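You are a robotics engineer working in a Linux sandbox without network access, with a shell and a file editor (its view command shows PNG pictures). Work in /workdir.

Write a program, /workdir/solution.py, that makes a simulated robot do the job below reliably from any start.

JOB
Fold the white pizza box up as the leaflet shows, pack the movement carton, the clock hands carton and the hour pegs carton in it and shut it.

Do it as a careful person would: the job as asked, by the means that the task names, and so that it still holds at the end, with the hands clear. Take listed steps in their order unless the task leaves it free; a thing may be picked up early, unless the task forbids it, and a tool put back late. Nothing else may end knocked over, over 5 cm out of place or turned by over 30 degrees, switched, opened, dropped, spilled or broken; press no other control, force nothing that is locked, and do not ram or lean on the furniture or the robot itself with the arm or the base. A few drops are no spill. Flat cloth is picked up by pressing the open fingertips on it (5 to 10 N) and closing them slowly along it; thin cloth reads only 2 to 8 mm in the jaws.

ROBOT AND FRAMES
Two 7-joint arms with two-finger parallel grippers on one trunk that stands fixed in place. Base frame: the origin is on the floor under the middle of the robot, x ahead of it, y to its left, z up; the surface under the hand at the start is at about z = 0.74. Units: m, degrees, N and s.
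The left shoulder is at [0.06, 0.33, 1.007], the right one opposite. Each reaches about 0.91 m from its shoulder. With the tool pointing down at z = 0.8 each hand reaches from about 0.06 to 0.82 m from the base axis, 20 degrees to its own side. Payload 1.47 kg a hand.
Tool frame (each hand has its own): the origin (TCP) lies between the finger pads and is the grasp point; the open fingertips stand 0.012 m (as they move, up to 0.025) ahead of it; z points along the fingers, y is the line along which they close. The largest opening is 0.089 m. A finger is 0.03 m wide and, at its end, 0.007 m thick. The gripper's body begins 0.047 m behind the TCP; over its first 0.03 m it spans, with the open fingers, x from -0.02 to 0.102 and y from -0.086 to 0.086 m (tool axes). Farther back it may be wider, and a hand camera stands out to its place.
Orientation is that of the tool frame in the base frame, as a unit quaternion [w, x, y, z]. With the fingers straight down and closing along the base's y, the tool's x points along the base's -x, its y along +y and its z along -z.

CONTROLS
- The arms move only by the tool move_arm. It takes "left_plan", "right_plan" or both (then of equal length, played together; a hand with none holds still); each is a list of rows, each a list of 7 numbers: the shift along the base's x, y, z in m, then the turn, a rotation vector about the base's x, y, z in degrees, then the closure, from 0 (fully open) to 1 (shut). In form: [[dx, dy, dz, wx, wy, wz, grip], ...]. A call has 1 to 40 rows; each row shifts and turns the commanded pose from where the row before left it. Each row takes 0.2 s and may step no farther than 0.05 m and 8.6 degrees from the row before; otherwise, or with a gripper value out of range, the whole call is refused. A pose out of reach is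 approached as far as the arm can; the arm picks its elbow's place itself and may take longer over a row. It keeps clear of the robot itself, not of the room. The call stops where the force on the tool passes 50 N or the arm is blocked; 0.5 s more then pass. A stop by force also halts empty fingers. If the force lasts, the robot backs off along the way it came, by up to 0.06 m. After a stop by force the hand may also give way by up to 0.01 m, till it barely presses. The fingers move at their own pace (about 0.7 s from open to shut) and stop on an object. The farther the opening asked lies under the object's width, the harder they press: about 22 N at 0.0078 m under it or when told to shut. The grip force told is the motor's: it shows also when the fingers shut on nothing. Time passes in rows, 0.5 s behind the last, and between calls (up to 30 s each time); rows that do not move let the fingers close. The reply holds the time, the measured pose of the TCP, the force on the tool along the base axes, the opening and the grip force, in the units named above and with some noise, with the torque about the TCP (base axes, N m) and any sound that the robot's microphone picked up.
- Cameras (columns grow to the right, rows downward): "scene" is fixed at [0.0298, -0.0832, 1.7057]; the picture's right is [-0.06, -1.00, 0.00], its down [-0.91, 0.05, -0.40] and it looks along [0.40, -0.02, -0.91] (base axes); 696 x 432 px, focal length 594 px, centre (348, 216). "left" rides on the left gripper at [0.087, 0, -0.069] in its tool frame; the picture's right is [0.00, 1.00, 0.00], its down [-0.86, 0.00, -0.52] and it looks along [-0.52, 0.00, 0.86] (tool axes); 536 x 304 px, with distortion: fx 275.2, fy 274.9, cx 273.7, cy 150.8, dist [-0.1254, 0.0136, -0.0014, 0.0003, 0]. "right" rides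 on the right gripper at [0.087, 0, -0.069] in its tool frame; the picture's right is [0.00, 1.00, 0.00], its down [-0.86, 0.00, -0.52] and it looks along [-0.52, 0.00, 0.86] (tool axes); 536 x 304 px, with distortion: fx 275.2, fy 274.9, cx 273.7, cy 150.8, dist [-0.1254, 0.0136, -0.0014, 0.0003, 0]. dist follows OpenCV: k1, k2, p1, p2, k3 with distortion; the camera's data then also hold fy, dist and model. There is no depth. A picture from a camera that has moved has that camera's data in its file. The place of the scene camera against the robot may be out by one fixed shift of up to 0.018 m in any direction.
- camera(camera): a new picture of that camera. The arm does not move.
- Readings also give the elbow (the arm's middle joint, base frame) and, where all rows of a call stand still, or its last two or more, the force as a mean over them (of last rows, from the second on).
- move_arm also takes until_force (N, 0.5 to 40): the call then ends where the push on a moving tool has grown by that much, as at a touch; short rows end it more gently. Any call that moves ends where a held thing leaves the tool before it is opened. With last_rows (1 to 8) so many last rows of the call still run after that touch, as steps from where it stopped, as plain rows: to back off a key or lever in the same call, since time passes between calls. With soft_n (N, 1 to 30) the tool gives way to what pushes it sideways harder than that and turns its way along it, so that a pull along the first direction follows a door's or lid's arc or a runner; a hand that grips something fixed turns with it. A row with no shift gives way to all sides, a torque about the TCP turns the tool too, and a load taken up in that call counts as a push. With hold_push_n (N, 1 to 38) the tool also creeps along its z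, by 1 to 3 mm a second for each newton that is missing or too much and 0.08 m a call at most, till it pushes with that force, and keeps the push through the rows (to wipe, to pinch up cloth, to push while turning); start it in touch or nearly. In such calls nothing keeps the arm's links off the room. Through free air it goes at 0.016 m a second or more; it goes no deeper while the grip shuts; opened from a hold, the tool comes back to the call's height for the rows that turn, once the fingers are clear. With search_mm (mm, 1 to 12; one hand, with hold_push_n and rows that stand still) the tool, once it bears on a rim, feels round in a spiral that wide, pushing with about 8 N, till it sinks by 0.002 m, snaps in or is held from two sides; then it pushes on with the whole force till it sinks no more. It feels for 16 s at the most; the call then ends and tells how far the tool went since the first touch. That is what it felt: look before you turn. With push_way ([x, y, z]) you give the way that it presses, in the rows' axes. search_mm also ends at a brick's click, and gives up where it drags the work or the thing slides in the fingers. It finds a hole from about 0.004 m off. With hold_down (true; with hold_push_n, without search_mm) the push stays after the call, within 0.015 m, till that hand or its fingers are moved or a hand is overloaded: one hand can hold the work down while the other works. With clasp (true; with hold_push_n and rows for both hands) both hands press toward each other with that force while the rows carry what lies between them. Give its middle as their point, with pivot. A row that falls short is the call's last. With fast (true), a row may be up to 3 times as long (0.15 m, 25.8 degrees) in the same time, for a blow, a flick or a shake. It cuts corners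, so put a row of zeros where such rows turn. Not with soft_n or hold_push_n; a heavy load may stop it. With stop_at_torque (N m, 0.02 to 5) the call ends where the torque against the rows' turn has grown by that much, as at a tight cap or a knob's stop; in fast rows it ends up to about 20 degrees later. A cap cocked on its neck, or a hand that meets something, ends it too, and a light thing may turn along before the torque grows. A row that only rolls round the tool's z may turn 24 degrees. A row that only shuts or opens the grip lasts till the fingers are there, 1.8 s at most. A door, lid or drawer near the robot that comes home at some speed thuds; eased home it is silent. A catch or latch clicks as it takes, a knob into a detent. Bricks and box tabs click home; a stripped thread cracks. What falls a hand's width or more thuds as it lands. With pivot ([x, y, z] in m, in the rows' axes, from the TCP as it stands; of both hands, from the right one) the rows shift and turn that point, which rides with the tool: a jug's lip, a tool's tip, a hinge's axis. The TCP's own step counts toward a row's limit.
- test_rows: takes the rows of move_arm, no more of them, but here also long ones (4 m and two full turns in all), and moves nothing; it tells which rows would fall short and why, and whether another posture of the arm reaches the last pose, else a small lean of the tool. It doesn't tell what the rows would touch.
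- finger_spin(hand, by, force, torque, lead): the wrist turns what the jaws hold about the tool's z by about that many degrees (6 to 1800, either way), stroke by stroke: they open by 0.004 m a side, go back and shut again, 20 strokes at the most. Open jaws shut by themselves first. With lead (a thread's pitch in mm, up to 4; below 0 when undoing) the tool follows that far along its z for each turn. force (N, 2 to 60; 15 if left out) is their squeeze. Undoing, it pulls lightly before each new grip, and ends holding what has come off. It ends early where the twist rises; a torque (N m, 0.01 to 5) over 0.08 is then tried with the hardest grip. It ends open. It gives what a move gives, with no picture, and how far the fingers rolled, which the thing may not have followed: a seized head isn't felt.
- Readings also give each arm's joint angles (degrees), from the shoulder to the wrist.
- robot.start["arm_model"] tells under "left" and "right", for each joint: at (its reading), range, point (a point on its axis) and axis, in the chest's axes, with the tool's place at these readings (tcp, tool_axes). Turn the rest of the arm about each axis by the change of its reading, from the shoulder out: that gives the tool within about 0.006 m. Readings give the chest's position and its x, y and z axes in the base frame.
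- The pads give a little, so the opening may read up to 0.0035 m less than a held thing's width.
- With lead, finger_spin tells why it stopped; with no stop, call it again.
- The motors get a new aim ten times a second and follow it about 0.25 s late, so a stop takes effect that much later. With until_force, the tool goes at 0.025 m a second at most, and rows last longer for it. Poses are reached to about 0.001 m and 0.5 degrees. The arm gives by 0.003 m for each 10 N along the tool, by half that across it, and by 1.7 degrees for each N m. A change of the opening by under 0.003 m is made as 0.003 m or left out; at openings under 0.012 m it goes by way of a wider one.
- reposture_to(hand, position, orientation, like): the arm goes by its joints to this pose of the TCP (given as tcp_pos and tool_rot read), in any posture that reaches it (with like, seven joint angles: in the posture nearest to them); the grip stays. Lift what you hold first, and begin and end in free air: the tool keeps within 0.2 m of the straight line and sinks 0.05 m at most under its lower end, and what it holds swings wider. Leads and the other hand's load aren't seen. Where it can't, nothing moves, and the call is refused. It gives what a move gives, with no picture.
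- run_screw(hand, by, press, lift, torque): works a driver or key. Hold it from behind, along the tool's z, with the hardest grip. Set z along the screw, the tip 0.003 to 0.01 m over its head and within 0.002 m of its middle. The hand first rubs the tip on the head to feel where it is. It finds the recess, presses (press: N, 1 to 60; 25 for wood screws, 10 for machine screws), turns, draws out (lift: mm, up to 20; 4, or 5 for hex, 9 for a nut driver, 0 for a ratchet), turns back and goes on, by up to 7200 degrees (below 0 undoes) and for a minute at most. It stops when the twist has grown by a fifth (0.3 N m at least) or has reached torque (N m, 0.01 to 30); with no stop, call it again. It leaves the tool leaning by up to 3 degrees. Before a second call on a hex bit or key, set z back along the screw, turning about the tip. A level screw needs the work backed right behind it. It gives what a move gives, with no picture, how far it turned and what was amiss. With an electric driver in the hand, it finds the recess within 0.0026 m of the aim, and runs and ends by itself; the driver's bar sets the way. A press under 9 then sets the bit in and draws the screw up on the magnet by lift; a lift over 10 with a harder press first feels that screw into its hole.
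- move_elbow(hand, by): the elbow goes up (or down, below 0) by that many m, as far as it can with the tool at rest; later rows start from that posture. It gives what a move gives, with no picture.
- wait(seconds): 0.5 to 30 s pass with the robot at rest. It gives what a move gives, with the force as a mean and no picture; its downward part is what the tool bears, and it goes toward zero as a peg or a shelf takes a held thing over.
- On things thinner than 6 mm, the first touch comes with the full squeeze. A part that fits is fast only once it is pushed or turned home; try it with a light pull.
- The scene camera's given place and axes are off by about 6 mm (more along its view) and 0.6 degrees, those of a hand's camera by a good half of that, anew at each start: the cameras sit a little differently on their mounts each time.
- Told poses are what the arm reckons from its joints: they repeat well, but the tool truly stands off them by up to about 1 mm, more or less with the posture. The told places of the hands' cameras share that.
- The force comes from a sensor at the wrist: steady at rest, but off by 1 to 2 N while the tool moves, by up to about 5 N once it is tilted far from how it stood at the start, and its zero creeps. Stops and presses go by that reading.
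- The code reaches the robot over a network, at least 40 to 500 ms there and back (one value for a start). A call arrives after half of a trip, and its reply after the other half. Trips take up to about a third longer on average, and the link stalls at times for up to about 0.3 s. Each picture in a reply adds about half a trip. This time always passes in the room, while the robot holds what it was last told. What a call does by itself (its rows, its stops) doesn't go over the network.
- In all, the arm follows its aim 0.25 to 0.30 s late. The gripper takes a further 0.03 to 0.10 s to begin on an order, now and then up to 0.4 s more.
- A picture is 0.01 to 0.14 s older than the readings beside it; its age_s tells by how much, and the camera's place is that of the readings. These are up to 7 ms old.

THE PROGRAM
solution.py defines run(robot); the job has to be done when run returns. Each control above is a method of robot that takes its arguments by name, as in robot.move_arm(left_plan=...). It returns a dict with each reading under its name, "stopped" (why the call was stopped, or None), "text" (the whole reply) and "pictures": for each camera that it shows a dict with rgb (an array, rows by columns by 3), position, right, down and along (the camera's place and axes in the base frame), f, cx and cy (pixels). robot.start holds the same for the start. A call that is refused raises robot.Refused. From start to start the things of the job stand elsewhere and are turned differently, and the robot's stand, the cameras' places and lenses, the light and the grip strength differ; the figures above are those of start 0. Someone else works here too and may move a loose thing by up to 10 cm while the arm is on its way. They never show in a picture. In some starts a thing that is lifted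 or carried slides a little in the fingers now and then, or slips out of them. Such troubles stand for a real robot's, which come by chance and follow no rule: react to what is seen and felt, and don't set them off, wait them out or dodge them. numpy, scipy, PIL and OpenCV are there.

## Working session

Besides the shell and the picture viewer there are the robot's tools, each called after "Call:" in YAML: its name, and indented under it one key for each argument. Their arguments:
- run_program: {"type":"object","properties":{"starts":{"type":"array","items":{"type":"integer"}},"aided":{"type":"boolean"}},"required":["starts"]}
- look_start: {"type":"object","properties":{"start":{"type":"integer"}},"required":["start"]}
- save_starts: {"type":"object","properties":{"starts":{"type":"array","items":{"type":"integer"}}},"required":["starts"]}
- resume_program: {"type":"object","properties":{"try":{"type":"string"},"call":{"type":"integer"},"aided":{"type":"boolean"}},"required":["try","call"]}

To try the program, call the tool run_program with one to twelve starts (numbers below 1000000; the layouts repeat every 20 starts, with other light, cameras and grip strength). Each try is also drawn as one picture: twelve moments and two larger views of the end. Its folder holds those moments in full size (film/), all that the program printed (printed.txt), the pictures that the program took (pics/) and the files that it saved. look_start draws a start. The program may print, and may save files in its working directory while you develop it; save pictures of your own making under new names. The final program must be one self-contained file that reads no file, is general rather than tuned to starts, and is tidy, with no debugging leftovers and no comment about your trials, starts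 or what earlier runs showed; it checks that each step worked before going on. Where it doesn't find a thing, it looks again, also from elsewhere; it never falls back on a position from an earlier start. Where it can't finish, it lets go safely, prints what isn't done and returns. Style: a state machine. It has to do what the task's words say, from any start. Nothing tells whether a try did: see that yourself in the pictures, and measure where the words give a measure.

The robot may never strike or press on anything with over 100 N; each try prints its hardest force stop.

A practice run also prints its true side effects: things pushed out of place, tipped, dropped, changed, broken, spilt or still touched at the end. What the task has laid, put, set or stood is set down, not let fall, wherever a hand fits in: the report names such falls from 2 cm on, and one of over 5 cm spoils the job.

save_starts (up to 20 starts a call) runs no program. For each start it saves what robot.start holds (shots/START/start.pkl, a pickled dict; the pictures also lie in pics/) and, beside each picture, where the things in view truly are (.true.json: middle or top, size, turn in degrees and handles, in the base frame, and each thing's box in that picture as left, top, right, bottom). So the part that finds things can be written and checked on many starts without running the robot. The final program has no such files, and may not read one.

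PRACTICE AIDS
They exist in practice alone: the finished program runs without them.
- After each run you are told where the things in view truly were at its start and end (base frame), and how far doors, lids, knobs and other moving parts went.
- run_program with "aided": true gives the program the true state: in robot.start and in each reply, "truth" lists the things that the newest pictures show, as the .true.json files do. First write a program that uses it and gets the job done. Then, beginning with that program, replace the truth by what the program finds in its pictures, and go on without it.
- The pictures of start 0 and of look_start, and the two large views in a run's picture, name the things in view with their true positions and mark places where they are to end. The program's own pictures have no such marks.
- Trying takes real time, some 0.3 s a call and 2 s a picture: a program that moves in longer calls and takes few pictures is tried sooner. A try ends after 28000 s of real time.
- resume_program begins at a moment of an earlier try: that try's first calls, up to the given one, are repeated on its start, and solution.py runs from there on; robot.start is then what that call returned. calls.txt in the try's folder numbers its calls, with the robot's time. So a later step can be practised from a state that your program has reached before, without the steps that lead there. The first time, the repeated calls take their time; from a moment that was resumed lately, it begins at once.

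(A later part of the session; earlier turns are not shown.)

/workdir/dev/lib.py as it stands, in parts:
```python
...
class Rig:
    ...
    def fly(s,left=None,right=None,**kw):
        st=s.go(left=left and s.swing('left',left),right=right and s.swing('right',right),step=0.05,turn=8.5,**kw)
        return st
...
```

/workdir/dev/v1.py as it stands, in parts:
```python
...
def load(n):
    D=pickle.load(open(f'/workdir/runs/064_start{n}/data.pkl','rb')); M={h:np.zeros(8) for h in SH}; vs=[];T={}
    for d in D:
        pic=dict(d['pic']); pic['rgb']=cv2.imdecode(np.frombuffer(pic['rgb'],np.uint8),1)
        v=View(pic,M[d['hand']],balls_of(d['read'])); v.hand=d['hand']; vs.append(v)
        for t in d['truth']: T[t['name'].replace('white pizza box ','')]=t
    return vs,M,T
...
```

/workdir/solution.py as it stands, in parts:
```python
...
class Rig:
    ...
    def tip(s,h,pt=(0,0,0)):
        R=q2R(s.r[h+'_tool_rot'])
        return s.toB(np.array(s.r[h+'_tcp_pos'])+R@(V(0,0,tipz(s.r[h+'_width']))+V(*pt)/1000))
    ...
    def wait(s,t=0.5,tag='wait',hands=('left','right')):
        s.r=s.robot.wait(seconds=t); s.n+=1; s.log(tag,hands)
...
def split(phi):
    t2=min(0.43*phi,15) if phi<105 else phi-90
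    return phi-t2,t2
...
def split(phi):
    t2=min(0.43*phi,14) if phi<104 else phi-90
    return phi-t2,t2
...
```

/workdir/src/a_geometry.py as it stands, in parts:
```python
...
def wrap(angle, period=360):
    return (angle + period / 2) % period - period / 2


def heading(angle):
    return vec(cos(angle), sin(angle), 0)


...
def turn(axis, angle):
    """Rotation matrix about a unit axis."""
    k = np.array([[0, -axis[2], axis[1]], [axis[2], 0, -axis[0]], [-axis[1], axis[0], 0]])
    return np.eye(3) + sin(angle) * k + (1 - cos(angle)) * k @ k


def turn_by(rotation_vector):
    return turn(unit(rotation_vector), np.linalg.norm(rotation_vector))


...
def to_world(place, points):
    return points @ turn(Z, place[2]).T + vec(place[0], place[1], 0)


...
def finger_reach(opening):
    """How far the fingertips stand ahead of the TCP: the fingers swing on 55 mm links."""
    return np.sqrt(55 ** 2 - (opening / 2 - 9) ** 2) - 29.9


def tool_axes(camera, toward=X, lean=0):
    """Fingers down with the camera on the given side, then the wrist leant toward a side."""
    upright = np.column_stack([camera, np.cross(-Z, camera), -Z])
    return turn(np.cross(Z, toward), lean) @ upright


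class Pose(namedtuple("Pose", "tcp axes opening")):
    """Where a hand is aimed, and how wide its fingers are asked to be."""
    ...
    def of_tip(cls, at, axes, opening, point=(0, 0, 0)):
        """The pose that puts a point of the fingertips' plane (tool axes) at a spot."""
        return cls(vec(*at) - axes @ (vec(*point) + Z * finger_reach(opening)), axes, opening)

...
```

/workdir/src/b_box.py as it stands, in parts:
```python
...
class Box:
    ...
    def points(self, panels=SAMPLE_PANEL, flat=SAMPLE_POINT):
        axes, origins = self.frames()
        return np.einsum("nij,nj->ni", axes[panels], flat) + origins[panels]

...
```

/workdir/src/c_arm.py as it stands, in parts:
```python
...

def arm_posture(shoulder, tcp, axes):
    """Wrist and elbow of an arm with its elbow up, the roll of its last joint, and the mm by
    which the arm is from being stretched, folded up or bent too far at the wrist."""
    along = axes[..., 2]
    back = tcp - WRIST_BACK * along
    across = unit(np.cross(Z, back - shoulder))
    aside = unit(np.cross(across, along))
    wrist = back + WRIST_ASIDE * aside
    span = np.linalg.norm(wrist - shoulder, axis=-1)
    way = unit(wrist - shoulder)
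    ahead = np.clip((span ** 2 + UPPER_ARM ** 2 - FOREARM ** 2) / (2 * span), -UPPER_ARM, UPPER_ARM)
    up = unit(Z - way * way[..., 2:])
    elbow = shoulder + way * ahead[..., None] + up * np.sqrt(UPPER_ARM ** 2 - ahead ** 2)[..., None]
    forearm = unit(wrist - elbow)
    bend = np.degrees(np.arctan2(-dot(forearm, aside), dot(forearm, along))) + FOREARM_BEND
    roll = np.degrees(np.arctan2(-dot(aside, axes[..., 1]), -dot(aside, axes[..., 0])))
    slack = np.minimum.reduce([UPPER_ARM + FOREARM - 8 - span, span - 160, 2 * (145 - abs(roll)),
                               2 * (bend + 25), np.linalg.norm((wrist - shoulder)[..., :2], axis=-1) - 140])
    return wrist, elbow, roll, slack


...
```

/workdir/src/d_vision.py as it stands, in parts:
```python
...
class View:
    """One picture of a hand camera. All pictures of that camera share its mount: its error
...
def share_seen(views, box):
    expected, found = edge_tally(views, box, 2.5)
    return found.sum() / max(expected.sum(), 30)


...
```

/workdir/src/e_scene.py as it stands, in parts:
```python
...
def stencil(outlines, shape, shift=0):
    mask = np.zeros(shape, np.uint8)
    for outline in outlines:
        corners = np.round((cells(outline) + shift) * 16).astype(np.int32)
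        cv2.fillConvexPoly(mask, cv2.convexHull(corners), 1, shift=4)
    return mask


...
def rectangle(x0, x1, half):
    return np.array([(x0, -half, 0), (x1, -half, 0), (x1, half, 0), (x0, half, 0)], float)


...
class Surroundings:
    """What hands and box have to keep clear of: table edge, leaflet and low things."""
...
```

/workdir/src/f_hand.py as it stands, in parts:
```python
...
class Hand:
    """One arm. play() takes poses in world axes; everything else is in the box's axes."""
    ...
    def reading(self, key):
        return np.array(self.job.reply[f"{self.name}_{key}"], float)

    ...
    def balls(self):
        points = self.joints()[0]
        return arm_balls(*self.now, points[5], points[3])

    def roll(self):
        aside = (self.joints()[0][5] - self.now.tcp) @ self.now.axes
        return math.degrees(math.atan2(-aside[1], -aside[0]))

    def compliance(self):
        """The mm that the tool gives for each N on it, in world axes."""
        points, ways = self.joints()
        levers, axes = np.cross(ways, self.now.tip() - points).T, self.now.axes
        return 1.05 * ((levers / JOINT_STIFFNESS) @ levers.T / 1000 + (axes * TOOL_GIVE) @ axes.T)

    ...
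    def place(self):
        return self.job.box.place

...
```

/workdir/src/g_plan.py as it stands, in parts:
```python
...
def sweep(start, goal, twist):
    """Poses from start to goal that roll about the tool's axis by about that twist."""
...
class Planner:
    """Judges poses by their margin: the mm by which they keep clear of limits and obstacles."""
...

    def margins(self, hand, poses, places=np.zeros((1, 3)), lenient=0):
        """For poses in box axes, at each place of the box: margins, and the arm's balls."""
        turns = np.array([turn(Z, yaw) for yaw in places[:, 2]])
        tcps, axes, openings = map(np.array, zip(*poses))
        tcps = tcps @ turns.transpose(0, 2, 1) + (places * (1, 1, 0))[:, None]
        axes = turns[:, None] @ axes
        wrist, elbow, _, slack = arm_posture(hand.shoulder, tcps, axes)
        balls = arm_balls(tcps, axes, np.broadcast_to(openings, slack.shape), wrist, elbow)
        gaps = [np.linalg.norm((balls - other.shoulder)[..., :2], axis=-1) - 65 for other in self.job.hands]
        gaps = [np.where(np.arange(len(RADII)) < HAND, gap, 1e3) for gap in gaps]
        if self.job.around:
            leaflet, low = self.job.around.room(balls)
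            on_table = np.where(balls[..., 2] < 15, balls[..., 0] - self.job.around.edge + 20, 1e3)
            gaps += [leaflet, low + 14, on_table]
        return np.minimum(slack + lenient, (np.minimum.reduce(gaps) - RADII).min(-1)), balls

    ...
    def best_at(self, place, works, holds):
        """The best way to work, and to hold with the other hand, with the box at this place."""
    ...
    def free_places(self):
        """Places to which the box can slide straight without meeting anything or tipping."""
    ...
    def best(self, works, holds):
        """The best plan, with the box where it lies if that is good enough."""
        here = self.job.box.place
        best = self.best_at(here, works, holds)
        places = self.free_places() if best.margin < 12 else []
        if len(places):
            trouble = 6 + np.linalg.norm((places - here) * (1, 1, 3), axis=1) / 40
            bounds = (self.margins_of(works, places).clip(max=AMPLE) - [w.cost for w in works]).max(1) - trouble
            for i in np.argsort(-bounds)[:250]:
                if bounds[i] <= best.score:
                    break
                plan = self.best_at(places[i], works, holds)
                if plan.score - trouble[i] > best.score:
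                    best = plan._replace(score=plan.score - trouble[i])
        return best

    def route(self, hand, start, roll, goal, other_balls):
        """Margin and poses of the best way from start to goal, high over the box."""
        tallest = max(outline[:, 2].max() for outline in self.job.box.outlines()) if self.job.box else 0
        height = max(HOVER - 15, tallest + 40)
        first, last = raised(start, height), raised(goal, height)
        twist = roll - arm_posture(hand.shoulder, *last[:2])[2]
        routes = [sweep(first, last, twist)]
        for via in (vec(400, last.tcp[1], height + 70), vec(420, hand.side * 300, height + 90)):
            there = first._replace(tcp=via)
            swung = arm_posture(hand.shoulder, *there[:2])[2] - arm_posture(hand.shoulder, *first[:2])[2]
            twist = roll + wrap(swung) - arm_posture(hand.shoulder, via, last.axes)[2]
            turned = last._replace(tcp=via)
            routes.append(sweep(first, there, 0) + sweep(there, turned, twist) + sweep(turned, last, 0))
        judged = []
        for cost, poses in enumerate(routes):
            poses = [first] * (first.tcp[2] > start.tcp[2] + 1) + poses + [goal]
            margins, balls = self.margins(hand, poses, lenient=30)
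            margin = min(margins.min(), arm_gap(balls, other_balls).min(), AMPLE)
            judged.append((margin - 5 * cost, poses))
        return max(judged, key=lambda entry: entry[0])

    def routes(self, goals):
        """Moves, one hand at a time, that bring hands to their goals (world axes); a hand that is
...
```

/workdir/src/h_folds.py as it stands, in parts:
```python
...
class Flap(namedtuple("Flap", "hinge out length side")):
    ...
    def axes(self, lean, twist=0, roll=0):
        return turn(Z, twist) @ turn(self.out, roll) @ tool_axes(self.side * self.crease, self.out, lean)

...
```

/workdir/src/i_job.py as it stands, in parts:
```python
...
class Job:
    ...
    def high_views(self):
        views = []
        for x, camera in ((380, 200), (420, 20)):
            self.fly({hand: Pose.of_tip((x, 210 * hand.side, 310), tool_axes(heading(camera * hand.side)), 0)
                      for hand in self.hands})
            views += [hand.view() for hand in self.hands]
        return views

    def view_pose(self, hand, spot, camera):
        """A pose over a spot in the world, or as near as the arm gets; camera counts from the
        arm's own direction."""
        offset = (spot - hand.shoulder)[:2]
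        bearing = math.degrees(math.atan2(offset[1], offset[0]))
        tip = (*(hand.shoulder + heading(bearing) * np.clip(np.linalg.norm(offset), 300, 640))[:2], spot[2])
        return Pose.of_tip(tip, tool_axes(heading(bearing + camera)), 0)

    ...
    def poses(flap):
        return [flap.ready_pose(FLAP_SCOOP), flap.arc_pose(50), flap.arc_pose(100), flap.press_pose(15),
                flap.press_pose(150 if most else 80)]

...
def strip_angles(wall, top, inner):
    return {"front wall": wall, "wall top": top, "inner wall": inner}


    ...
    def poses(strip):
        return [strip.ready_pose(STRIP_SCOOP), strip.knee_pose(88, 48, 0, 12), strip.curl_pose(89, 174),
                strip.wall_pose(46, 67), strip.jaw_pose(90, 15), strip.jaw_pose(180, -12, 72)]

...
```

```bash
cd /workdir; cat > dev/hook.py <<'EOF'


# ================================================================ DEV HOOK
import pickle, base64, time, traceback, zlib
np.set_printoptions(precision=1, suppress=True, linewidth=220)
_LOG=[]
def log(*a):
    if not _LOG: _LOG.append(open('log.txt','w'))
    _LOG[0].write(' '.join(str(x) for x in a)+'\n'); _LOG[0].flush()
_print=print
def print(*a): log('PRINT',*a); _print(*a)
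def _name(n): return n.replace('white pizza box ','').replace('left','far').replace('right','near').replace('lid wing','wing').replace('lid flap','flap')
def _short(n): return ''.join(w[0] for w in n.split()) if ' ' in n and n!='far wing' else {'far wing':'fwi'}.get(n,n)
class Spy:
    def __init__(s,robot):
        s.r=robot; s.start=robot.start; s.Refused=robot.Refused; s.n=OPT.get('call',0); s.T={}; s.fresh={}; s.job=None; s.t=0; s.looks=0
        if 'left_tcp_pos' not in s.start: s.start={**s.start,**robot.wait(seconds=0.5)}; s.n+=1
    def __getattr__(s,m):
        def f(**k):
            rep=getattr(s.r,m)(**k); s.n+=1
            for t in rep.get('truth') or []:
                s.T[_name(t['name'])]=t; s.fresh[_name(t['name'])]=t
            if m=='camera': return rep
            s.t=rep.get('time',s.t)
            job=s.job; job.reply=rep
            fr=[x.name for x in traceback.extract_stack()[:-1] if x.name not in('call','play','move','shift','f')][-1]
            t=f"  [{s.n}] {s.t:.0f} {fr}"
            for h in job.hands:
                if h.name+'_plan' in k or (m!='move_arm' and h.now.tip()[2]<100):
                    p,F=(h.pose,h.force) if job.box else (h.now,h.reading('force'))
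                    t+=f" {h.name[0]}{p.tip()} F{F} w{p.opening:.0f}"
            if rep.get('stopped'): t+=' STOP '+('touch' if 'as was asked' in rep['stopped'] else rep['stopped'][:200])
            for key in rep:
                if 'heard' in key or 'reach' in key: t+=f' {key}={rep[key]}'
            log(t); return rep
        return f
def true_box(spy,belief):
    ang={n:float(spy.T[n]['now']) for n in NAMES[1:] if n in spy.T}
    b=Box((0,0,0),belief.angles|ang); ns=[n for n in NAMES[1:] if n in spy.fresh]
    if len(ns)<3: return None
    A=b.points(np.array([NAMES.index(n) for n in ns]),np.array([PANELS[n].hinge for n in ns]))[:,:2]
    B=np.array([spy.fresh[n]['pivot'][:2] for n in ns])*1000
    w=np.array([0.05 if 'wing' in n or 'ear' in n else 1 for n in ns])[:,None]
    am,bm=(A*w).sum(0)/w.sum(),(B*w).sum(0)/w.sum(); a,c=(A-am)*w,B-bm
    yaw=math.degrees(math.atan2((a[:,0]*c[:,1]-a[:,1]*c[:,0]).sum(),(a*c).sum()))
    return b.but(place=vec(*(bm-turn(Z,yaw)[:2,:2]@am),yaw))
_View=View.__init__
def _vi(self,picture,mount,balls):
    _View(self,picture,mount,balls); p=dict(picture); p['rgb']=cv2.imencode('.png',p['rgb'])[1]; self.raw=(p,mount,balls)
View.__init__=_vi
_view=Hand.view
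def _hv(self):
    spy=self.job.robot
    if getattr(spy,'lastview',-9)!=spy.n: spy.fresh={}
    v=_view(self); spy.lastview=spy.n; return v
Hand.view=_hv
_read=read_box
def report(spy,box,tb,names):
    d=box.place-tb.place
    return f"err {d[0]:.1f} {d[1]:.1f} {wrap(d[2]):.2f} "+' '.join(f"{_short(n)} {box.angles[n]:.0f}/{tb.angles[n]:.0f}" for n in NAMES[1:] if n in names or abs(box.angles[n]-tb.angles[n])>4)
def read_box(views,box,guesses):
    spy=SPY[0]; t=time.process_time(); got=_read(views,box,guesses); t=time.process_time()-t
    tb=true_box(spy,got or box) if spy.T else None
    pickle.dump(dict(views=[v.raw for v in views],box=(box.place,box.angles),guesses=guesses,true=tb and (tb.place,tb.angles),T=spy.fresh,got=got and (got.place,got.angles)),open(f'look_{spy.n:04d}.pkl','wb'))
    if got is None: log(f' LOOK {spy.n} FAILED')
    else: log(f' LOOK {spy.n} seen {share_seen(views,got):.2f} {t:.1f}s moved {got.place-box.place}',report(spy,got,tb,guesses[0]) if tb else ' '.join(f"{_short(n)} {got.angles[n]:.0f}" for n in guesses[0]))
    return tb if OPT.get('truth') and tb else got
_fc=find_carton
def find_carton(views,carton,floors=(0,3,12)):
    s=_fc(views,carton,floors); spy=SPY[0]; t=spy.T.get(carton.name)
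    pickle.dump(dict(views=[v.raw for v in views],carton=carton.name,floors=floors,T=spy.fresh),open(f'carton_{spy.n:04d}.pkl','wb'))
    log(' CARTON',spy.n,carton.name,s and (s.place,round(s.floor,1),round(s.misfit,2)),t and ('true',np.array(t['centre'])*1000-TABLE,t['yaw'],t['tilt'])); return s
_best=Planner.best
def _describe(c):
    if c is None: return '-'
    p=c.poses[-1]; z=p.axes[:,2]
    return f"{c.hand.name} cam{math.degrees(math.atan2(p.axes[1,0],p.axes[0,0])):.0f} lean{math.degrees(math.acos(min(1,-z[2]))):.0f}@{math.degrees(math.atan2(-z[1],-z[0])):.0f} {p.tip().round()}"
def _b(self,works,holds,*a,**k):
    t=time.process_time(); p=_best(self,works,holds,*a,**k)
    log(f" PLAN margin {p.margin:.0f} box {self.job.box.place}",'' if p.place is self.job.box.place else f'-> {p.place}','work',_describe(p.work),'hold',_describe(p.hold),f'{time.process_time()-t:.1f}s'); return p
Planner.best=_b
SPY=[]
_init=Job.__init__
def _ji(self,robot):
    spy=Spy(robot); SPY.append(spy); spy.job=self; _init(self,spy)
    if OPT.get('state'):
        s=pickle.loads(zlib.decompress(base64.b64decode(OPT['state'])))
        self.box=Box(*s['box']); self.around=Surroundings.__new__(Surroundings); self.around.__dict__=s['around']; self.around.free=self.around.free.astype(np.float32)
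        self.cartons={k:Sighting(*v) for k,v in s['cartons'].items()}; spy.T=s['T']
        for h,m,o in zip(self.hands,s['mounts'],s['openings']): h.mount[:]=m; h.opening=o
        STATES[:]=STATES[s['index']:]
    if 'last' in OPT: STATES[:]=[x for x in STATES if _ALL.index(x.name)<=OPT['last']]
Job.__init__=_ji
_ALL=[s.name for s in STATES]
def save_state(job,index):
    a=dict(job.around.__dict__); a['free']=np.round(a['free'].clip(-4,120)).astype(np.int8)
    pickle.dump(dict(index=index,call=job.robot.n,time=job.robot.t,box=(job.box.place,job.box.angles),around=a,cartons={k:tuple(v) for k,v in job.cartons.items()},T=job.robot.T,
                     mounts=[h.mount for h in job.hands],openings=[h.opening for h in job.hands],start={k:v for k,v in job.robot.start.items() if k not in('pictures','truth','text')}),open(f'state_{index:02d}.pkl','wb'))
_attempt=attempt
def attempt(job,state):
    i=_ALL.index(state.name); spy=job.robot
    log(f'STATE {i} {state.name} try {job.tries} call {spy.n} t {spy.t:.0f} {time.strftime("%H:%M:%S")}')
    try: ok=_attempt(job,state)
    except BaseException: log(traceback.format_exc()); raise
    if i==0 and job.box and job.around:
        tb=true_box(spy,job.box) if spy.T else None
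        log(' SURVEY',job.box.place,tb and report(spy,job.box,tb,[]),'edge',job.around.edge,'leaflet',job.around.leaflet,[h.mount for h in job.hands])
    if ok: save_state(job,i+1)
    else:
        log('FAILED',state.name)
        if job.tries>=OPT.get('tries',9): job.tries=99
    return ok
EOF
cat > dev/build.py <<'EOF'
#!/usr/bin/env python3
# build.py final | build.py [truth=1] [last=N] [tries=N] [resume=RUN:INDEX] [extra=file]
import sys,glob,pickle,base64,zlib
src=''.join(open(f).read().rstrip()+'\n\n\n' for f in sorted(glob.glob('/workdir/src/*.py'))).rstrip()+'\n'
if sys.argv[1:]!=['final']:
    opt={k:v for k,v in (a.split('=') for a in sys.argv[1:])}
    extra=opt.pop('extra',None)
    if 'resume' in opt:
        run,i=opt.pop('resume').split(':'); d=glob.glob(f'/workdir/runs/{run}*')[0]
        s=pickle.load(open(f'{d}/state_{int(i):02d}.pkl','rb')); s.pop('start')
        print('resume',d.split('/')[-1],'call',s['call'],'time',s['time'],[l for l in open(d+'/calls.txt') if l.split()[0]==str(s['call'])])
        opt={k:int(v) for k,v in opt.items()}|dict(call=s['call'],state=base64.b64encode(zlib.compress(pickle.dumps(s))).decode())
    else: opt={k:int(v) for k,v in opt.items()}
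    src+=f'\nOPT={opt!r}\n'+open('/workdir/dev/hook.py').read()+(open(extra).read() if extra else '')
compile(src,'solution.py','exec'); open('/workdir/solution.py','w').write(src)
EOF
cat > dev/plan.py <<'EOF'
# offline planner test on layouts built from the saved truth
import sys,glob,pickle,json,time
for f in sorted(glob.glob('/workdir/src/*.py')): exec(open(f).read())
np.set_printoptions(precision=0,suppress=True,linewidth=200)
class Stop(Exception): pass
class R: pass
def describe(c):
    if c is None: return '-'
    p=c.poses[-1]; z=p.axes[:,2]
    return f"{c.hand.name[0]} cam{math.degrees(math.atan2(p.axes[1,0],p.axes[0,0])):.0f} lean{math.degrees(math.acos(min(1,-z[2]))):.0f}@{math.degrees(math.atan2(-z[1],-z[0])):.0f} {p.tip().round()[:2]}"
EDGES=json.load(open('/workdir/dev/edges.json'))
def layout(n):
    r=R(); r.start=pickle.load(open(f'/workdir/shots/{n}/start.pkl','rb')); job=Job(r); T={}
    for f in glob.glob(f'/workdir/shots/{n}/pics/*.true.json'):
        for t in json.load(open(f))['things']: T[t['name']]=t
    x,y,yaw=json.load(open('/workdir/dev/poses.json'))[str(n)]; job.box=Box((x*1000,y*1000,yaw))
    a=job.around=Surroundings.__new__(Surroundings); L=T['box folding leaflet']; ly=L['yaw']+90
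    a.leaflet=vec(*(vec(*L['centre'])*1000-96.5*heading(ly))[:2],ly); a.edge=EDGES[str(n)]
    outs=[to_world((*(vec(*t['centre'])*1000)[:2],t['yaw']),rectangle(-t['size'][0]*500-4,t['size'][0]*500+4,t['size'][1]*500+4)) for k,t in T.items() if 'size' in t and 'centre' in t and 'pizza' not in k and 'leaflet' not in k]
    a.free=CELL*(cv2.distanceTransform(1-stencil(outs,MAP_POINTS.shape[:2]),cv2.DIST_L2,5)-0.5)
    for c in CARTONS:
        if c.name in T: t=T[c.name]; job.cartons[c.name]=Sighting(vec(*(vec(*t['centre'])*1000)[:2],t['yaw']),12,0)
    return job
AFTER={1:{'near side':90},2:{'far side':90},3:{'near front ear':90},4:{'far front ear':90},5:{'near back ear':90},6:{'far back ear':90},7:strip_angles(89,92,87),8:{'near wing':95},9:{'far wing':95},10:{'flap':53},14:{'back wall':34}}
def arrange(self,works,holds,*a,**k):
    t=time.time(); p=self.planner.best(works,holds,*a,**k); self.last=p; self.moved=p.place is not self.box.place; self.dt=time.time()-t
    self.box=self.box.but(place=p.place); raise Stop
Job.arrange=arrange
if __name__=='__main__':
  verbose='-v' in sys.argv
  for n in [int(a) for a in sys.argv[1:] if a!='-v'] or range(20):
    job=layout(n); job.tries=1; line=f'{n:2d} e{job.around.edge:.0f} {job.box.place}'; tt=0
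    for i,s in enumerate(STATES[1:],1):
        try: s.step(job,*s.arguments)
        except Stop: pass
        except AttributeError: line+=' ?'; continue
        p=job.last; tt=max(tt,job.dt)
        line+=f" {p.place if job.moved else ''}{p.work.hand.name[0] if p.work else '-'}{p.margin:.0f}"
        if verbose: print(s.name,f'{p.margin:.0f}',p.place,describe(p.work),'|',describe(p.hold),f'{job.dt:.1f}s')
        job.box=job.box.but(AFTER.get(i,{}))
    print(line,f'{tt:.1f}s',flush=True)
EOF
python3 - <<'EOF'
import pickle,json,glob,numpy as np,cv2
# table edge from the scene picture of each layout
out={}
for n in range(20):
    s=pickle.load(open(f'/workdir/shots/{n}/start.pkl','rb')); p=s['pictures']['scene']; A=np.array([p[k] for k in('right','down','along')])
    P=np.dstack([*np.mgrid[0.06:0.6:0.004,-0.2:0.35:0.004],np.full((135,138),0.74)]); q=(P-p['position'])@A.T
    px=(q[...,:2]/q[...,2:]*p['f']+(p['cx'],p['cy'])).astype(np.float32); c=cv2.remap(p['rgb'],px,None,1).astype(float)+1
    w=((c[...,2]<0.8*c[...,0])&(c[...,1]>0.65*c[...,0])&(c[...,0]>25)).mean(1)
    out[n]=float(60+4*(np.convolve(w,np.repeat([1,-1],6),'valid')[:80].argmax()+5.5))
print(out); json.dump(out,open('/workdir/dev/edges.json','w'))
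EOF
python3 dev/plan.py 0 -v
```

```text
{0: 194.0, 1: 234.0, 2: 298.0, 3: 202.0, 4: 202.0, 5: 234.0, 6: 346.0, 7: 246.0, 8: 278.0, 9: 342.0, 10: 210.0, 11: 186.0, 12: 234.0, 13: 298.0, 14: 262.0, 15: 250.0, 16: 286.0, 17: 238.0, 18: 246.0, 19: 290.0}
raise the near side 24 [ 423. -136.    6.] r cam-90 lean0@-180 [-69.   0.] | l cam-60 lean24@30 [40.  0.] 0.2s
raise the far side 24 [ 364. -140.    0.] l cam-90 lean0@-180 [69.  0.] | r cam60 lean24@150 [-40.   0.] 23.7s
turn in the near front ear 24 [ 364. -140.    0.] l cam0 lean0@-180 [-65.  63.] | r cam-90 lean12@-0 [  0. -50.] 0.0s
turn in the far front ear 24 [ 364. -140.    0.] l cam-90 lean0@-180 [68. 61.] | r cam-0 lean35@-90 [  0. -50.] 0.0s
turn in the near back ear 24 [ 439. -140.    0.] r cam0 lean0@-180 [-65. -63.] | l cam-30 lean12@60 [ 0. 50.] 3.8s
turn in the far back ear 24 [ 409. -160.   -8.] r cam-90 lean0@-180 [ 68. -61.] | l cam-0 lean12@90 [ 0. 50.] 4.0s
fold and lock the front wall 20 [ 409. -160.   -8.] l cam0 lean12@-90 [ 0. 91.] | r cam-0 lean35@-90 [  0. -55.] 0.0s
raise the near wing 24 [ 409. -160.    8.] r cam-90 lean0@-180 [ -73. -247.] | l cam180 lean24@90 [  35. -180.] 8.8s
raise the far wing 24 [ 409. -160.    0.] r cam90 lean0@-180 [  73. -247.] | l cam-150 lean24@120 [ -35. -215.] 9.3s
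raise the lid's flap 24 [ 409. -160.    0.] r cam0 lean0@-180 [   0. -294.] | l cam180 lean12@90 [   0. -155.] 0.0s
pack the clock hands carton 24 [ 409. -160.    0.] l cam-90 lean0@-180 [-57.  -4.] | - 0.0s
pack the hour pegs carton 24 [ 409. -160.    0.] l cam0 lean0@-180 [ 28. -38.] | - 0.0s
pack the movement carton 24 [ 409. -160.    0.] l cam180 lean0@-180 [30. 28.] | - 0.0s
crease the back wall 24 [ 409. -160.    0.] r cam0 lean5@-90 [  0. -15.] | l cam0 lean18@90 [-22.  55.] 0.0s
shut the lid 24 [ 409. -160.    0.] r cam-90 lean12@-90 [   0. -109.] | l cam0 lean18@90 [-22.  55.] 0.0s
 0 e194 [ 423. -136.    6.] r24 [ 364. -140.    0.]l24 l24 l24 [ 439. -140.    0.]r24 [ 409. -160.   -8.]r24 l20 [ 409. -160.    8.]r24 [ 409. -160.    0.]r24 r24 l24 l24 l24 r24 r24 23.7s
```

```bash
cd /workdir; cat > /tmp/p2.py <<'EOF'
exec(open('/workdir/dev/plan.py').read().split("if __name__")[0])
def collect(job):
    out=[]
    def arr(self,works,holds): out.append((works,holds)); raise Stop
    Job.arrange=arr; job.tries=1
    for i,s in enumerate(STATES[1:],1):
        try: s.step(job,*s.arguments)
        except Stop: pass
        job.box=job.box.but(AFTER.get(i,{}))
    return out
for n in map(int,sys.argv[1:]):
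    job=layout(n); pl=job.planner.free_places(); C=collect(job)
    print(n,'edge',job.around.edge,'leaflet',job.around.leaflet,'free',len(pl),pl.min(0),pl.max(0))
    pl=pl[np.isin(pl[:,2],(-8,0,8))&((pl[:,1]%40)==0)&(np.round(pl[:,0]-job.around.edge-110)%30==0)]
    res=[]
    for p in pl:
        m=np.array([job.planner.best_at(p,w,h).margin for w,h in C]); res.append((m.min(),m.sum(),p,m))
    res.sort(key=lambda r:-r[0]-r[1]/100)
    for r in res[:5]: print('  ',r[2],r[3])
EOF
time python3 /tmp/p2.py 0 2 9 14 6
```

```text
0 edge 194.0 leaflet [ 576. -208.    6.] free 523 [ 304. -380.  -24.] [ 424. -120.   24.]
   [ 394. -160.    8.] [ 24.   5.  24.  24. -14.  21.  14.  14.  11.  24.  24.  24.  24.  24.  24.]
   [ 394. -240.    8.] [ 24.  13.  24.  24. -18.  24.  24.  16.  24.  24.  24.  -2.  24.  24.  24.]
   [ 364. -240.    0.] [ 17.  24.  24.  24. -18.  24.  24.  -7.  24.  24.  24.  11.  24.  24.  24.]
   [ 334. -240.    8.] [-12.  24.  24.  24. -18.  24.  24.   9.  24.  24.  24.  24.  24.  24.  24.]
   [ 394. -200.    8.] [ 24.  10.  24.  24. -20.  24.  24.  24.  15.  24.  24.  24.  24.  24.  24.]Traceback (most recent call last):
  File "/tmp/p2.py", line 12, in <module>
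    job=layout(n); pl=job.planner.free_places(); C=collect(job)
  File "<string>", line 17, in layout
KeyError: 'box folding leaflet'

real	0m40.584s
user	1m2.574s
sys	0m2.188s
```

```bash
cd /workdir; python3 - <<'EOF'
def sub(f,a,b):
    s=open(f).read(); assert a in s,(f,a); open(f,'w').write(s.replace(a,b,1))
sub('/workdir/dev/plan.py',"L=T['box folding leaflet']; ly","L=T.get('box folding leaflet',dict(centre=[(EDGES[str(n)]+390+96)/1000,y-0.04,0],yaw=-95)); ly")
sub('/workdir/src/g_plan.py',"if best.margin < 12 else","if best.margin < 8 else")
sub('/workdir/src/g_plan.py',"if bounds[i] <= best.score:","if bounds[i] <= best.score or best.margin > 18:")
EOF
export OMP_NUM_THREADS=1 OPENBLAS_NUM_THREADS=1; (python3 dev/plan.py 0 1 2 3 4 5 6 7 8 9 > /tmp/a.txt 2>&1 &  python3 dev/plan.py 10 11 12 13 14 15 16 17 18 19 > /tmp/b.txt 2>&1; wait); cat /tmp/a.txt /tmp/b.txt | sed 's/\. */ /g; s/\[ /[/g; s/ \]/]/g'
```

```text
 0 e194 [423 -136 6] r24 [364 -140 0]l24 l24 l24 [439 -140 0]r24 [409 -160 -8]r24 l20 [439 -180 0]r24 [439 -180 -8]r24 r24 l24 l22 l24 r24 r24 2 7s
 1 e234 [459 -158 -2] l24 [419 -160 0]r24 l24 l24 [449 -160 0]r24 r17 l18 r24 [449 -160 -8]r24 r24 l24 l24 l24 r24 r24 1 2s
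 2 e298 [492 -262 2] r24 r24 l24 [438 -280 16]l24 r24 r24 l13 [408 -220 16]r24 r24 r24 l24 l9 l24 r24 r22 2 8s
 3 e202 [421 -148 -2] l24 [387 -140 0]l24 l24 l24 [432 -140 0]r18 r8 l24 [447 -160 0]r24 r11 r24 l24 l24 l24 r24 r24 2 6s
 4 e202 [416 -170 -7] l24 r9 l24 l11 [462 -180 -8]r24 [447 -180 -16]r24 [432 -220 -16]l24 [432 -200 0]r24 r18 r24 l24 l9 l24 r24 r24 1 4s
 5 e234 [430 -136 -27] l24 r24 l24 r19 r23 r24 l24 [464 -80 -16]l20 r24 r24 l24 l24 r24 r22 r22 0 8s
 6 e346 [524 -78 6] l24 r24 l24 l24 r24 r24 l10 r24 r12 r24 l24 l24 l24 r24 r24 0 1s
 7 e246 [448 -137 9] r24 r22 l24 l24 r24 r19 l24 r24 [431 -140 0]r24 r24 l24 l24 l24 r20 r20 0 7s
 8 e278 [497 -107 -5] l24 [463 -100 -8]r24 l24 l24 r24 r24 l24 [463 -100 0]r24 r24 r24 l24 l24 l24 r24 r24 0 9s
 9 e342 [546 -247 -28] l24 r24 l24 r9 r24 r24 [452 -260 -8]l19 [452 -180 16]r24 r24 r24 l24 l15 l24 r24 r14 3 8s
10 e210 [416 -118 -11] l24 l10 l24 l20 r12 r24 [410 -140 -16]l24 [440 -80 -16]l20 r24 r24 l24 l24 r24 r24 r24 0 8s
11 e186 [477 -269 -18] l24 [386 -260 -24]r24 l24 r16 [356 -160 -24]l20 r24 l22 [446 -120 -24]l24 r24 r24 l24 l24 l24 r24 r24 2 8s
12 e234 [428 -166 -1] l24 r24 l24 l24 [449 -160 0]r24 r18 l14 r24 [449 -160 -8]r24 r24 l24 l24 r24 r24 r24 0 8s
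13 e298 [504 -232 1] r24 r16 l24 [468 -220 8]l23 r24 r24 l20 [453 -200 8]r19 r24 r24 l24 [423 -180 8]l24 l24 r24 r24 1 0s
14 e262 [498 -304 4] r24 [447 -300 8]r24 l24 [417 -280 8]l20 r13 r24 l23 [417 -220 8]r21 r24 r24 l24 [402 -200 8]l24 r24 r24 r24 2 3s
15 e250 [448 -61 -19] l24 l18 l24 r11 r24 r24 [405 -100 -24]l22 [480 -80 -16]l20 r24 r24 l24 l24 r24 r24 r24 0 9s
16 e286 [485 -228 -17] l24 r24 l24 [471 -220 -24]r18 r22 r24 l23 [486 -180 -8]r24 r24 r24 l24 [456 -160 -8]l24 l24 r22 r22 1 0s
17 e238 [472 -173 11] r24 [423 -180 8]r24 l24 l24 r11 r24 l24 r24 [423 -180 0]r24 r24 l24 l24 l24 r24 r24 0 7s
18 e246 [429 -141 -3] l24 r15 l24 l24 r13 r24 l24 [446 -160 0]r24 [446 -160 -8]r24 r24 l24 l24 r24 r24 r24 0 7s
19 e290 [515 -295 13] r24 [475 -300 8]r24 l24 [430 -300 16]l20 r24 r24 [415 -280 24]l24 [415 -220 24]r19 r14 r24 l24 [400 -200 16]l24 l24 r24 r24 1 8s
```

```bash
cd /workdir; python3 dev/build.py last=2 tries=2; cat > dev/log.sh <<'EOF'
#!/bin/bash
# log.sh RUNPREFIX [grep-v pattern]
cd /workdir; for d in runs/$1*; do echo "== $d"; if [ "$2" = "s" ]; then grep -v '^  \[' $d/log.txt; else cat $d/log.txt; fi | sed 's/\[ */[/g; s/  */ /g; s/ \]/]/g' | cut -c1-${3:-200}; done
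EOF
chmod +x dev/log.sh
```

```text
(no output)
```

Call:
run_program:
  starts: [0]
  aided: true

```text
start 0: the program crashed; ended at 0 s after 0 calls; force stops 0; side effects: none; picture: runs/065_start0/film.png
truly, at the start (base frame, m): white pizza box middle [0.423, -0.136, 0.741], turned -174.0 degrees; movement carton middle [0.559, 0.179, 0.763], turned 100.0 degrees; white pizza box inside top [0.423, -0.138, 0.743], turned -174.0 degrees; clock hands carton middle [0.475, 0.163, 0.76], turned 100.0 degrees; hour pegs carton middle [0.401, 0.15, 0.761], turned 100.0 degrees; box folding leaflet middle [0.672, -0.198, 0.873], turned -84.0 degrees; white pizza box left side middle [0.543, -0.123, 0.741], turned to 0.0 degrees (shut 90.0, open 0.0); white pizza box left back ear middle [0.556, -0.238, 0.741], turned to 0.0 degrees (shut 90.0, open 0.0); white pizza box back wall middle [0.436, -0.252, 0.741], turned to -0.0 degrees (shut 90.0, open 0.0); white pizza box left front ear middle [0.53, -0.006, 0.741], turned to -0.0 degrees (shut 90.0, open 0.0); order goods board middle [0.48, 0.164, 0.746], turned 100.0 degrees; white pizza box front wall middle [0.41, -0.021, 0.741], turned to -0.0 degrees (shut 90.0, open 0.0); white pizza box left lid wing middle [0.559, -0.353, 0.741], turned to 0.0 degrees (shut 90.0, open 0.0); white pizza box wall top middle [0.407, 0.007, 0.741], turned to -0.0 degrees (shut 90.0, open 0.0); white pizza box lid middle [0.449, -0.362, 0.741], turned to 0.0 degrees (shut 90.0, open 0.0); white pizza box right side middle [0.303, -0.15, 0.741], turned to 0.0 degrees (shut 90.0, open 0.0)
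truly, at the end (base frame, m): white pizza box middle [0.423, -0.136, 0.741], turned -174.0 degrees; movement carton middle [0.559, 0.179, 0.763], turned 100.0 degrees; white pizza box inside top [0.423, -0.138, 0.743], turned -174.0 degrees; clock hands carton middle [0.475, 0.163, 0.76], turned 100.0 degrees; hour pegs carton middle [0.401, 0.15, 0.761], turned 100.0 degrees; box folding leaflet middle [0.672, -0.198, 0.873], turned -84.0 degrees; white pizza box left side middle [0.543, -0.123, 0.741], turned to 0.0 degrees (shut 90.0, open 0.0); white pizza box left back ear middle [0.556, -0.238, 0.741], turned to 0.0 degrees (shut 90.0, open 0.0); white pizza box back wall middle [0.436, -0.252, 0.741], turned to -0.0 degrees (shut 90.0, open 0.0); white pizza box left front ear middle [0.53, -0.006, 0.741], turned to -0.0 degrees (shut 90.0, open 0.0); order goods board middle [0.48, 0.164, 0.746], turned 100.0 degrees; white pizza box front wall middle [0.41, -0.021, 0.741], turned to -0.0 degrees (shut 90.0, open 0.0); white pizza box left lid wing middle [0.559, -0.353, 0.741], turned to 0.0 degrees (shut 90.0, open 0.0); white pizza box wall top middle [0.407, 0.007, 0.741], turned to -0.0 degrees (shut 90.0, open 0.0); white pizza box lid middle [0.449, -0.362, 0.741], turned to 0.0 degrees (shut 90.0, open 0.0); white pizza box right side middle [0.303, -0.15, 0.741], turned to 0.0 degrees (shut 90.0, open 0.0)
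truly, parts that move: white pizza box left side turns from 90 (shut) to 0 (open) degrees: 0 at the start, 0 to 0 on the way, 0 at the end; white pizza box left back ear turns from 90 (shut) to 0 (open) degrees: 0 at the start, 0 to 0 on the way, 0 at the end; white pizza box back wall turns from 90 (shut) to 0 (open) degrees: -0 at the start, -0 to -0 on the way, -0 at the end; white pizza box left front ear turns from 90 (shut) to 0 (open) degrees: -0 at the start, -0 to -0 on the way, -0 at the end; white pizza box front wall turns from 90 (shut) to 0 (open) degrees: -0 at the start, -0 to -0 on the way, -0 at the end; white pizza box left lid wing turns from 90 (shut) to 0 (open) degrees: 0 at the start, 0 to 0 on the way, 0 at the end; white pizza box wall top turns from 90 (shut) to 0 (open) degrees: -0 at the start, -0 to -0 on the way, -0 at the end; white pizza box lid turns from 90 (shut) to 0 (open) degrees: 0 at the start, 0 to 0 on the way, 0 at the end
Traceback (most recent call last):
  File "solution.py", line 1682, in run
    if attempt(job, STATES[index]):
       ~~~~~~~^^^^^^^^^^^^^^^^^^^^
  File "solution.py", line 1795, in attempt
    try: ok=_attempt(job,state)
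            ~~~~~~~~^^^^^^^^^^^
  File "solution.py", line 1667, in attempt
    done = state.step(job, *state.arguments)
  File "solution.py", line 1410, in survey
    views = job.high_views()
  File "solution.py", line 1292, in high_views
    self.fly({hand: Pose.of_tip((x, 210 * hand.side, 310), tool_axes(heading(camera * hand.side)), 0)
    ~~~~~~~~^^^^^^^^^^^^^^^^^^^^^^^^^^^^^^^^^^^^^^^^^^^^^^^^^^^^^^^^^^^^^^^^^^^^^^^^^^^^^^^^^^^^^^^^^
  File "solution.py", line 1286, in fly
    for hand, poses in self.planner.routes(goals):
                       ~~~~~~~~~~~~~~~~~~~^^^^^^^
  File "solution.py", line 940, in routes
    margin, poses = self.route(hand, *state[hand][:2], goal, state[right if hand is left else left][2])
                    ~~~~~~~~~~^^^^^^^^^^^^^^^^^^^^^^^^^^^^^^^^^^^^^^^^^^^^^^^^^^^^^^^^^^^^^^^^^^^^^^^^^
  File "solution.py", line 921, in route
    poses = [first] * (first.tcp[2] > start.tcp[2] + 1) + poses + [goal]
            ~~~~~~~~^~~~~~~~~~~~~~~~~~~~~~~~~~~~~~~~~~~
TypeError: can't multiply sequence by non-int of type 'numpy.bool'
```

```bash
cd /workdir; sed -i 's/poses = \[first\] \* (first.tcp\[2\] > start.tcp\[2\] + 1) + poses + \[goal\]/poses = [first, *poses, goal]/' src/g_plan.py
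cat > dev/mock.py <<'EOF'
# kinematic mock: runs the whole state machine without physics or pictures
exec(open('/workdir/dev/plan.py').read().split("def arrange(")[0])
class Mock:
    class Refused(Exception): pass
    def __init__(s,start): s.start=start; s.r={k:v for k,v in start.items() if k.startswith(('left','right'))}; s.r['stopped']=None; s.rows=0; s.calls=0
    def wait(s,seconds): s.rows+=seconds*5; return dict(s.r,stopped=None)
    def move_arm(s,**k):
        r=s.r; r['stopped']=None; s.calls+=1; s.rows+=3
        fr=[f.name for f in traceback.extract_stack()]
        for h in('left','right'):
            for row in k.get(h+'_plan',[]):
                assert np.linalg.norm(row[:3])<=0.05 and np.linalg.norm(row[3:6])<=8.6 and 0<=row[6]<=1,(row,fr); s.rows+=1
                r[h+'_tcp_pos']=vec(*r[h+'_tcp_pos'])+row[:3]
                R=turn_by(vec(*row[3:6]))@Rotation.from_quat(np.roll(r[h+'_tool_rot'],-1)).as_matrix(); r[h+'_tool_rot']=np.roll(Rotation.from_matrix(R).as_quat(),1)
                r[h+'_width']=(1-row[6])*0.0888; r[h+'_grasp_force']=10
                z=(r[h+'_tcp_pos']*1000-TABLE+R[:,2]*finger_reach(r[h+'_width']*1000))[2]
                if 'until_force' in k and 'lower_to' not in fr and z<(51 if 'lock_strip' in fr else 3): r['stopped']='as was asked'; break
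                w=arm_posture(vec(60,330 if h=='left' else -330,267),r[h+'_tcp_pos']*1000-TABLE,R)
                if w[3]<(-30 if 'fly' in fr else 0) and s.calls>3: WARN.add(f'{h} slack<0 in {fr[-5:-2]}')
        return dict(r)
import traceback
def joints(self):
    w,e,_,_=arm_posture(self.shoulder,*self.now[:2]); P=np.array([self.shoulder]*3+[e,e,w,w]); return P,np.tile(np.eye(3),(3,1))[:7]
Hand.joints=joints; Hand.view=lambda self:None
def wrapstep(name,after):
    f=globals()[name]
    def g(hand,*a,**k):
        try: r=f(hand,*a,**k)
        except Trouble as t:
            if 'slipped' not in str(t): raise
            r=None
        hand.job.box=hand.job.box.but(after(hand.job)); return r
    globals()[name]=g
cur=lambda job:list(job.guesses[0])[0]
Hand.force=property(lambda self: vec(0,0,0))
_gu=get_under
def get_under(*a):
    try: _gu(*a)
    except Trouble as t:
        if 'slipped' not in str(t): raise
for n,a in (('lift_flap',lambda j:{cur(j):55}),('overbend',lambda j:{cur(j):93}),('turn_ear_in',lambda j:{cur(j):90}),('crease_strip',lambda j:strip_angles(50,12,10)),('curl_strip',lambda j:strip_angles(51,57,33)),('roll_strip',lambda j:strip_angles(89,70,104)),('hook_lid',lambda j:{'back wall':34})): wrapstep(n,a)
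read_box=lambda v,b,g:b
def find_carton(views,c,floors=()):
    if floors==(3,): return Sighting(vec(*to_world(JOB.box.place,c.spot*(1,1,0))[:2],c.spot[2]+JOB.box.place[2]),3,0)
    return JOB.cartons.get(c.name) or Sighting(vec(480,160,100),12,0)
Job.high_views_=Job.high_views
_routes=Planner.route
for n in [int(a) for a in sys.argv[1:]]:
    WARN=set(); JOB=job=layout(n); job.robot=Mock(job.robot.start); job.tries=1; t=time.time()
    job.high_views()
    for camera in (90,-90): job.fly({hand: job.view_pose(hand, to_world(job.box.place, vec(0, y, 150)), camera * hand.side) for hand, y in zip(job.hands, (120, -240))})
    res=[attempt(job,s) for s in STATES[1:]]
    print(n,''.join('.' if r else 'F' for r in res),job.robot.calls,'calls',round(job.robot.rows/5),'s',WARN or '',f'{time.time()-t:.0f}s',flush=True)
EOF
export OMP_NUM_THREADS=1 OPENBLAS_NUM_THREADS=1; python3 dev/mock.py 0 9 14 2>&1 | tail -30
```

```text
0 ............... 328 calls 647 s  22s
9 ............... 312 calls 650 s {"left slack<0 in ['shift', 'move', 'play']"} 22s
Traceback (most recent call last):
  File "/workdir/dev/mock.py", line 50, in <module>
    job.high_views()
    ~~~~~~~~~~~~~~^^
  File "<string>", line 28, in high_views
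  File "<string>", line 22, in fly
  File "<string>", line 162, in routes
Trouble: there is no clear way for the hands
```

```bash
cd /workdir; cat > /tmp/p3.py <<'EOF'
exec(open('/workdir/dev/plan.py').read().split("def arrange(")[0])
for n in range(20):
    job=layout(n); job.box=job.around=None; s=f'{n:2d}'
    for h in job.hands:
        p=h.now; w,e,roll,slack=arm_posture(h.shoulder,*p[:2]); g=Pose.of_tip((380,210*h.side,310),tool_axes(heading(200*h.side)),0)
        o=[x for x in job.hands if x is not h][0]
        s+=f" | {p.tip()} roll {roll:.0f}/{h.roll():.0f} slack {slack:.0f} j7 {h.reading('joint angles')[6]:.0f} route {job.planner.route(h,p,h.roll(),g,o.balls())[0]:.0f}"
    print(s)
print(job.hands[0].model['range'])
EOF
python3 /tmp/p3.py
```

```text
 0 | [430. 172. 295.] roll -157/-153 slack -24 j7 -153 route 6 | [ 538. -162.  226.] roll 161/155 slack -32 j7 -156 route -2
 1 | [573. 329. 271.] roll -180/-147 slack -70 j7 -147 route -40 | [ 375. -114.  322.] roll 146/142 slack -1 j7 -142 route 24
 2 | [456.  78. 267.] roll -148/-148 slack -5 j7 -148 route 24 | [ 459. -338.  256.] roll -179/147 slack -68 j7 -147 route -38
 3 | [427. 177. 290.] roll -157/-154 slack -25 j7 -154 route 5 | [ 378. -101.  324.] roll 144/141 slack 2 j7 -141 route 24
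 4 | [375. 111. 315.] roll -145/-139 slack -1 j7 -138 route 24 | [ 456. -280.  286.] roll 173/137 slack -56 j7 -137 route -26
 5 | [452. 255. 306.] roll -169/-152 slack -48 j7 -152 route -18 | [ 438. -150.  272.] roll 155/141 slack -19 j7 -141 route 11
 6 | [409. 216. 330.] roll -162/-151 slack -34 j7 -151 route -4 | [ 446. -123.  276.] roll 152/150 slack -14 j7 -150 route 16
 7 | [397. 238. 290.] roll -165/-157 slack -39 j7 -157 route -9 | [ 441. -142.  315.] roll 154/140 slack -17 j7 -141 route 13
 8 | [491. 249. 259.] roll -169/-138 slack -49 j7 -138 route -19 | [481. -94. 311.] roll 151/151 slack -12 j7 -151 route 18
 9 | [432. 167. 324.] roll -156/-150 slack -22 j7 -150 route 8 | [ 458. -278.  277.] roll 173/143 slack -55 j7 -142 route -25
10 | [387. 254. 330.] roll -167/-148 slack -44 j7 -148 route -14 | [ 439. -146.  255.] roll 154/141 slack -18 j7 -142 route 12
11 | [374. 116. 325.] roll -146/-141 slack -2 j7 -140 route 24 | [ 408. -284.  330.] roll 172/143 slack -55 j7 -143 route -25
12 | [420. 193. 302.] roll -159/-155 slack -28 j7 -155 route 2 | [ 366. -140.  327.] roll 148/139 slack -7 j7 -139 route 23
13 | [450. 109. 274.] roll -150/-150 slack -11 j7 -150 route 19 | [ 390. -249.  307.] roll 166/146 slack -42 j7 -146 route -12
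14 | [446. 125. 288.] roll -152/-150 slack -14 j7 -150 route 16 | [ 464. -351.  306.] roll -177/151 slack -64 j7 -151 route -34
15 | [392. 245. 331.] roll -166/-148 slack -41 j7 -148 route -11 | [ 451. -106.  247.] roll 150/150 slack -10 j7 -150 route 20
16 | [438. 150. 282.] roll -154/-152 slack -19 j7 -152 route 11 | [ 426. -180.  276.] roll 158/139 slack -26 j7 -139 route 4
17 | [507. 196. 235.] roll -163/-164 slack -37 j7 -163 route -7 | [ 430. -172.  273.] roll 157/140 slack -24 j7 -140 route 6
18 | [422. 191. 278.] roll -159/-154 slack -28 j7 -154 route 2 | [ 423. -188.  276.] roll 159/139 slack -27 j7 -139 route 3
19 | [455.  84. 231.] roll -148/-148 slack -6 j7 -148 route 24 | [ 418. -312.  319.] roll 177/143 slack -65 j7 -143 route -35
[[-175.0, 175.0], [-116.0, 118.0], [-175.0, 175.0], [-3.0, 181.0], [-175.0, 175.0], [-95.0, 178.0], [-175.0, 175.0]]
```

```bash
cd /workdir; python3 - <<'EOF'
def sub(f,a,b):
    s=open(f).read(); assert a in s,(f,a); open(f,'w').write(s.replace(a,b,1))
sub('/workdir/src/c_arm.py','def arm_posture(shoulder, tcp, axes):','def arm_posture(shoulder, tcp, axes, most_roll=145):')
sub('/workdir/src/c_arm.py','2 * (145 - abs(roll))','2 * (most_roll - abs(roll))')
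sub('/workdir/src/g_plan.py','places=np.zeros((1, 3)), lenient=0):','places=np.zeros((1, 3)), passing=False):')
sub('/workdir/src/g_plan.py','wrist, elbow, _, slack = arm_posture(hand.shoulder, tcps, axes)','wrist, elbow, _, slack = arm_posture(hand.shoulder, tcps, axes, 180 if passing else 145)')
sub('/workdir/src/g_plan.py','slack + lenient','slack + 20 * passing')
sub('/workdir/src/g_plan.py','lenient=30','passing=True')
s=open('/workdir/src/g_plan.py').read()
a=s.index("        routes = [sweep(first, last, twist)]"); b=s.index("        judged = []")
s=s[:a]+'''        routes = [sweep(first, last, twist)]
        for via in (vec(400, last.tcp[1], height + 70), vec(420, hand.side * 300, height + 90)):
            there, turned = (Pose(via, turn(Z, hand.bearing(via) - hand.bearing(end.tcp)) @ end.axes, end.opening)
                             for end in (first, last))
            routes.append(sweep(first, there, 0) + sweep(there, turned, twist) + sweep(turned, last, 0))
'''+s[b:]
open('/workdir/src/g_plan.py','w').write(s)
sub('/workdir/src/f_hand.py','''    def compliance(self):''','''    def bearing(self, point):
        return math.degrees(math.atan2(point[1] - self.shoulder[1], point[0] - self.shoulder[0]))

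    def compliance(self):''')
sub('/workdir/src/i_job.py','''        offset = (spot - hand.shoulder)[:2]
        bearing = math.degrees(math.atan2(offset[1], offset[0]))
        tip = (*(hand.shoulder + heading(bearing) * np.clip(np.linalg.norm(offset), 300, 640))[:2], spot[2])
        return Pose.of_tip(tip, tool_axes(heading(bearing + camera)), 0)''','''        bearing, far = hand.bearing(spot), np.clip(np.linalg.norm((spot - hand.shoulder)[:2]), 300, 640)
        tip = (*(hand.shoulder + far * heading(bearing))[:2], spot[2])
        return Pose.of_tip(tip, tool_axes(heading(bearing + camera)), 0)''')
EOF
export OMP_NUM_THREADS=1 OPENBLAS_NUM_THREADS=1; (python3 dev/mock.py 1 2 4 5 6 11 > /tmp/a.txt 2>&1 &  python3 dev/mock.py 13 14 15 16 17 19 > /tmp/b.txt 2>&1; wait); cat /tmp/a.txt /tmp/b.txt; python3 dev/build.py last=2 tries=2
```

```text
1 ............... 311 calls 611 s  18s
2 ............... 313 calls 666 s {"left slack<0 in ['shift', 'move', 'play']"} 21s
4 ............... 327 calls 647 s  21s
5 ............... 297 calls 605 s  18s
6 ............... 287 calls 574 s  17s
11 ............... 311 calls 638 s {"right slack<0 in ['get_under', 'move', 'play']"} 21s
13 ............... 312 calls 651 s  19s
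14 ............... 320 calls 670 s {"left slack<0 in ['shift', 'move', 'play']"} 20s
15 ............... 306 calls 622 s  18s
16 ............... 312 calls 628 s  19s
17 ............... 303 calls 617 s  18s
19 ............... 327 calls 671 s {"left slack<0 in ['shift', 'move', 'play']"} 22s
```

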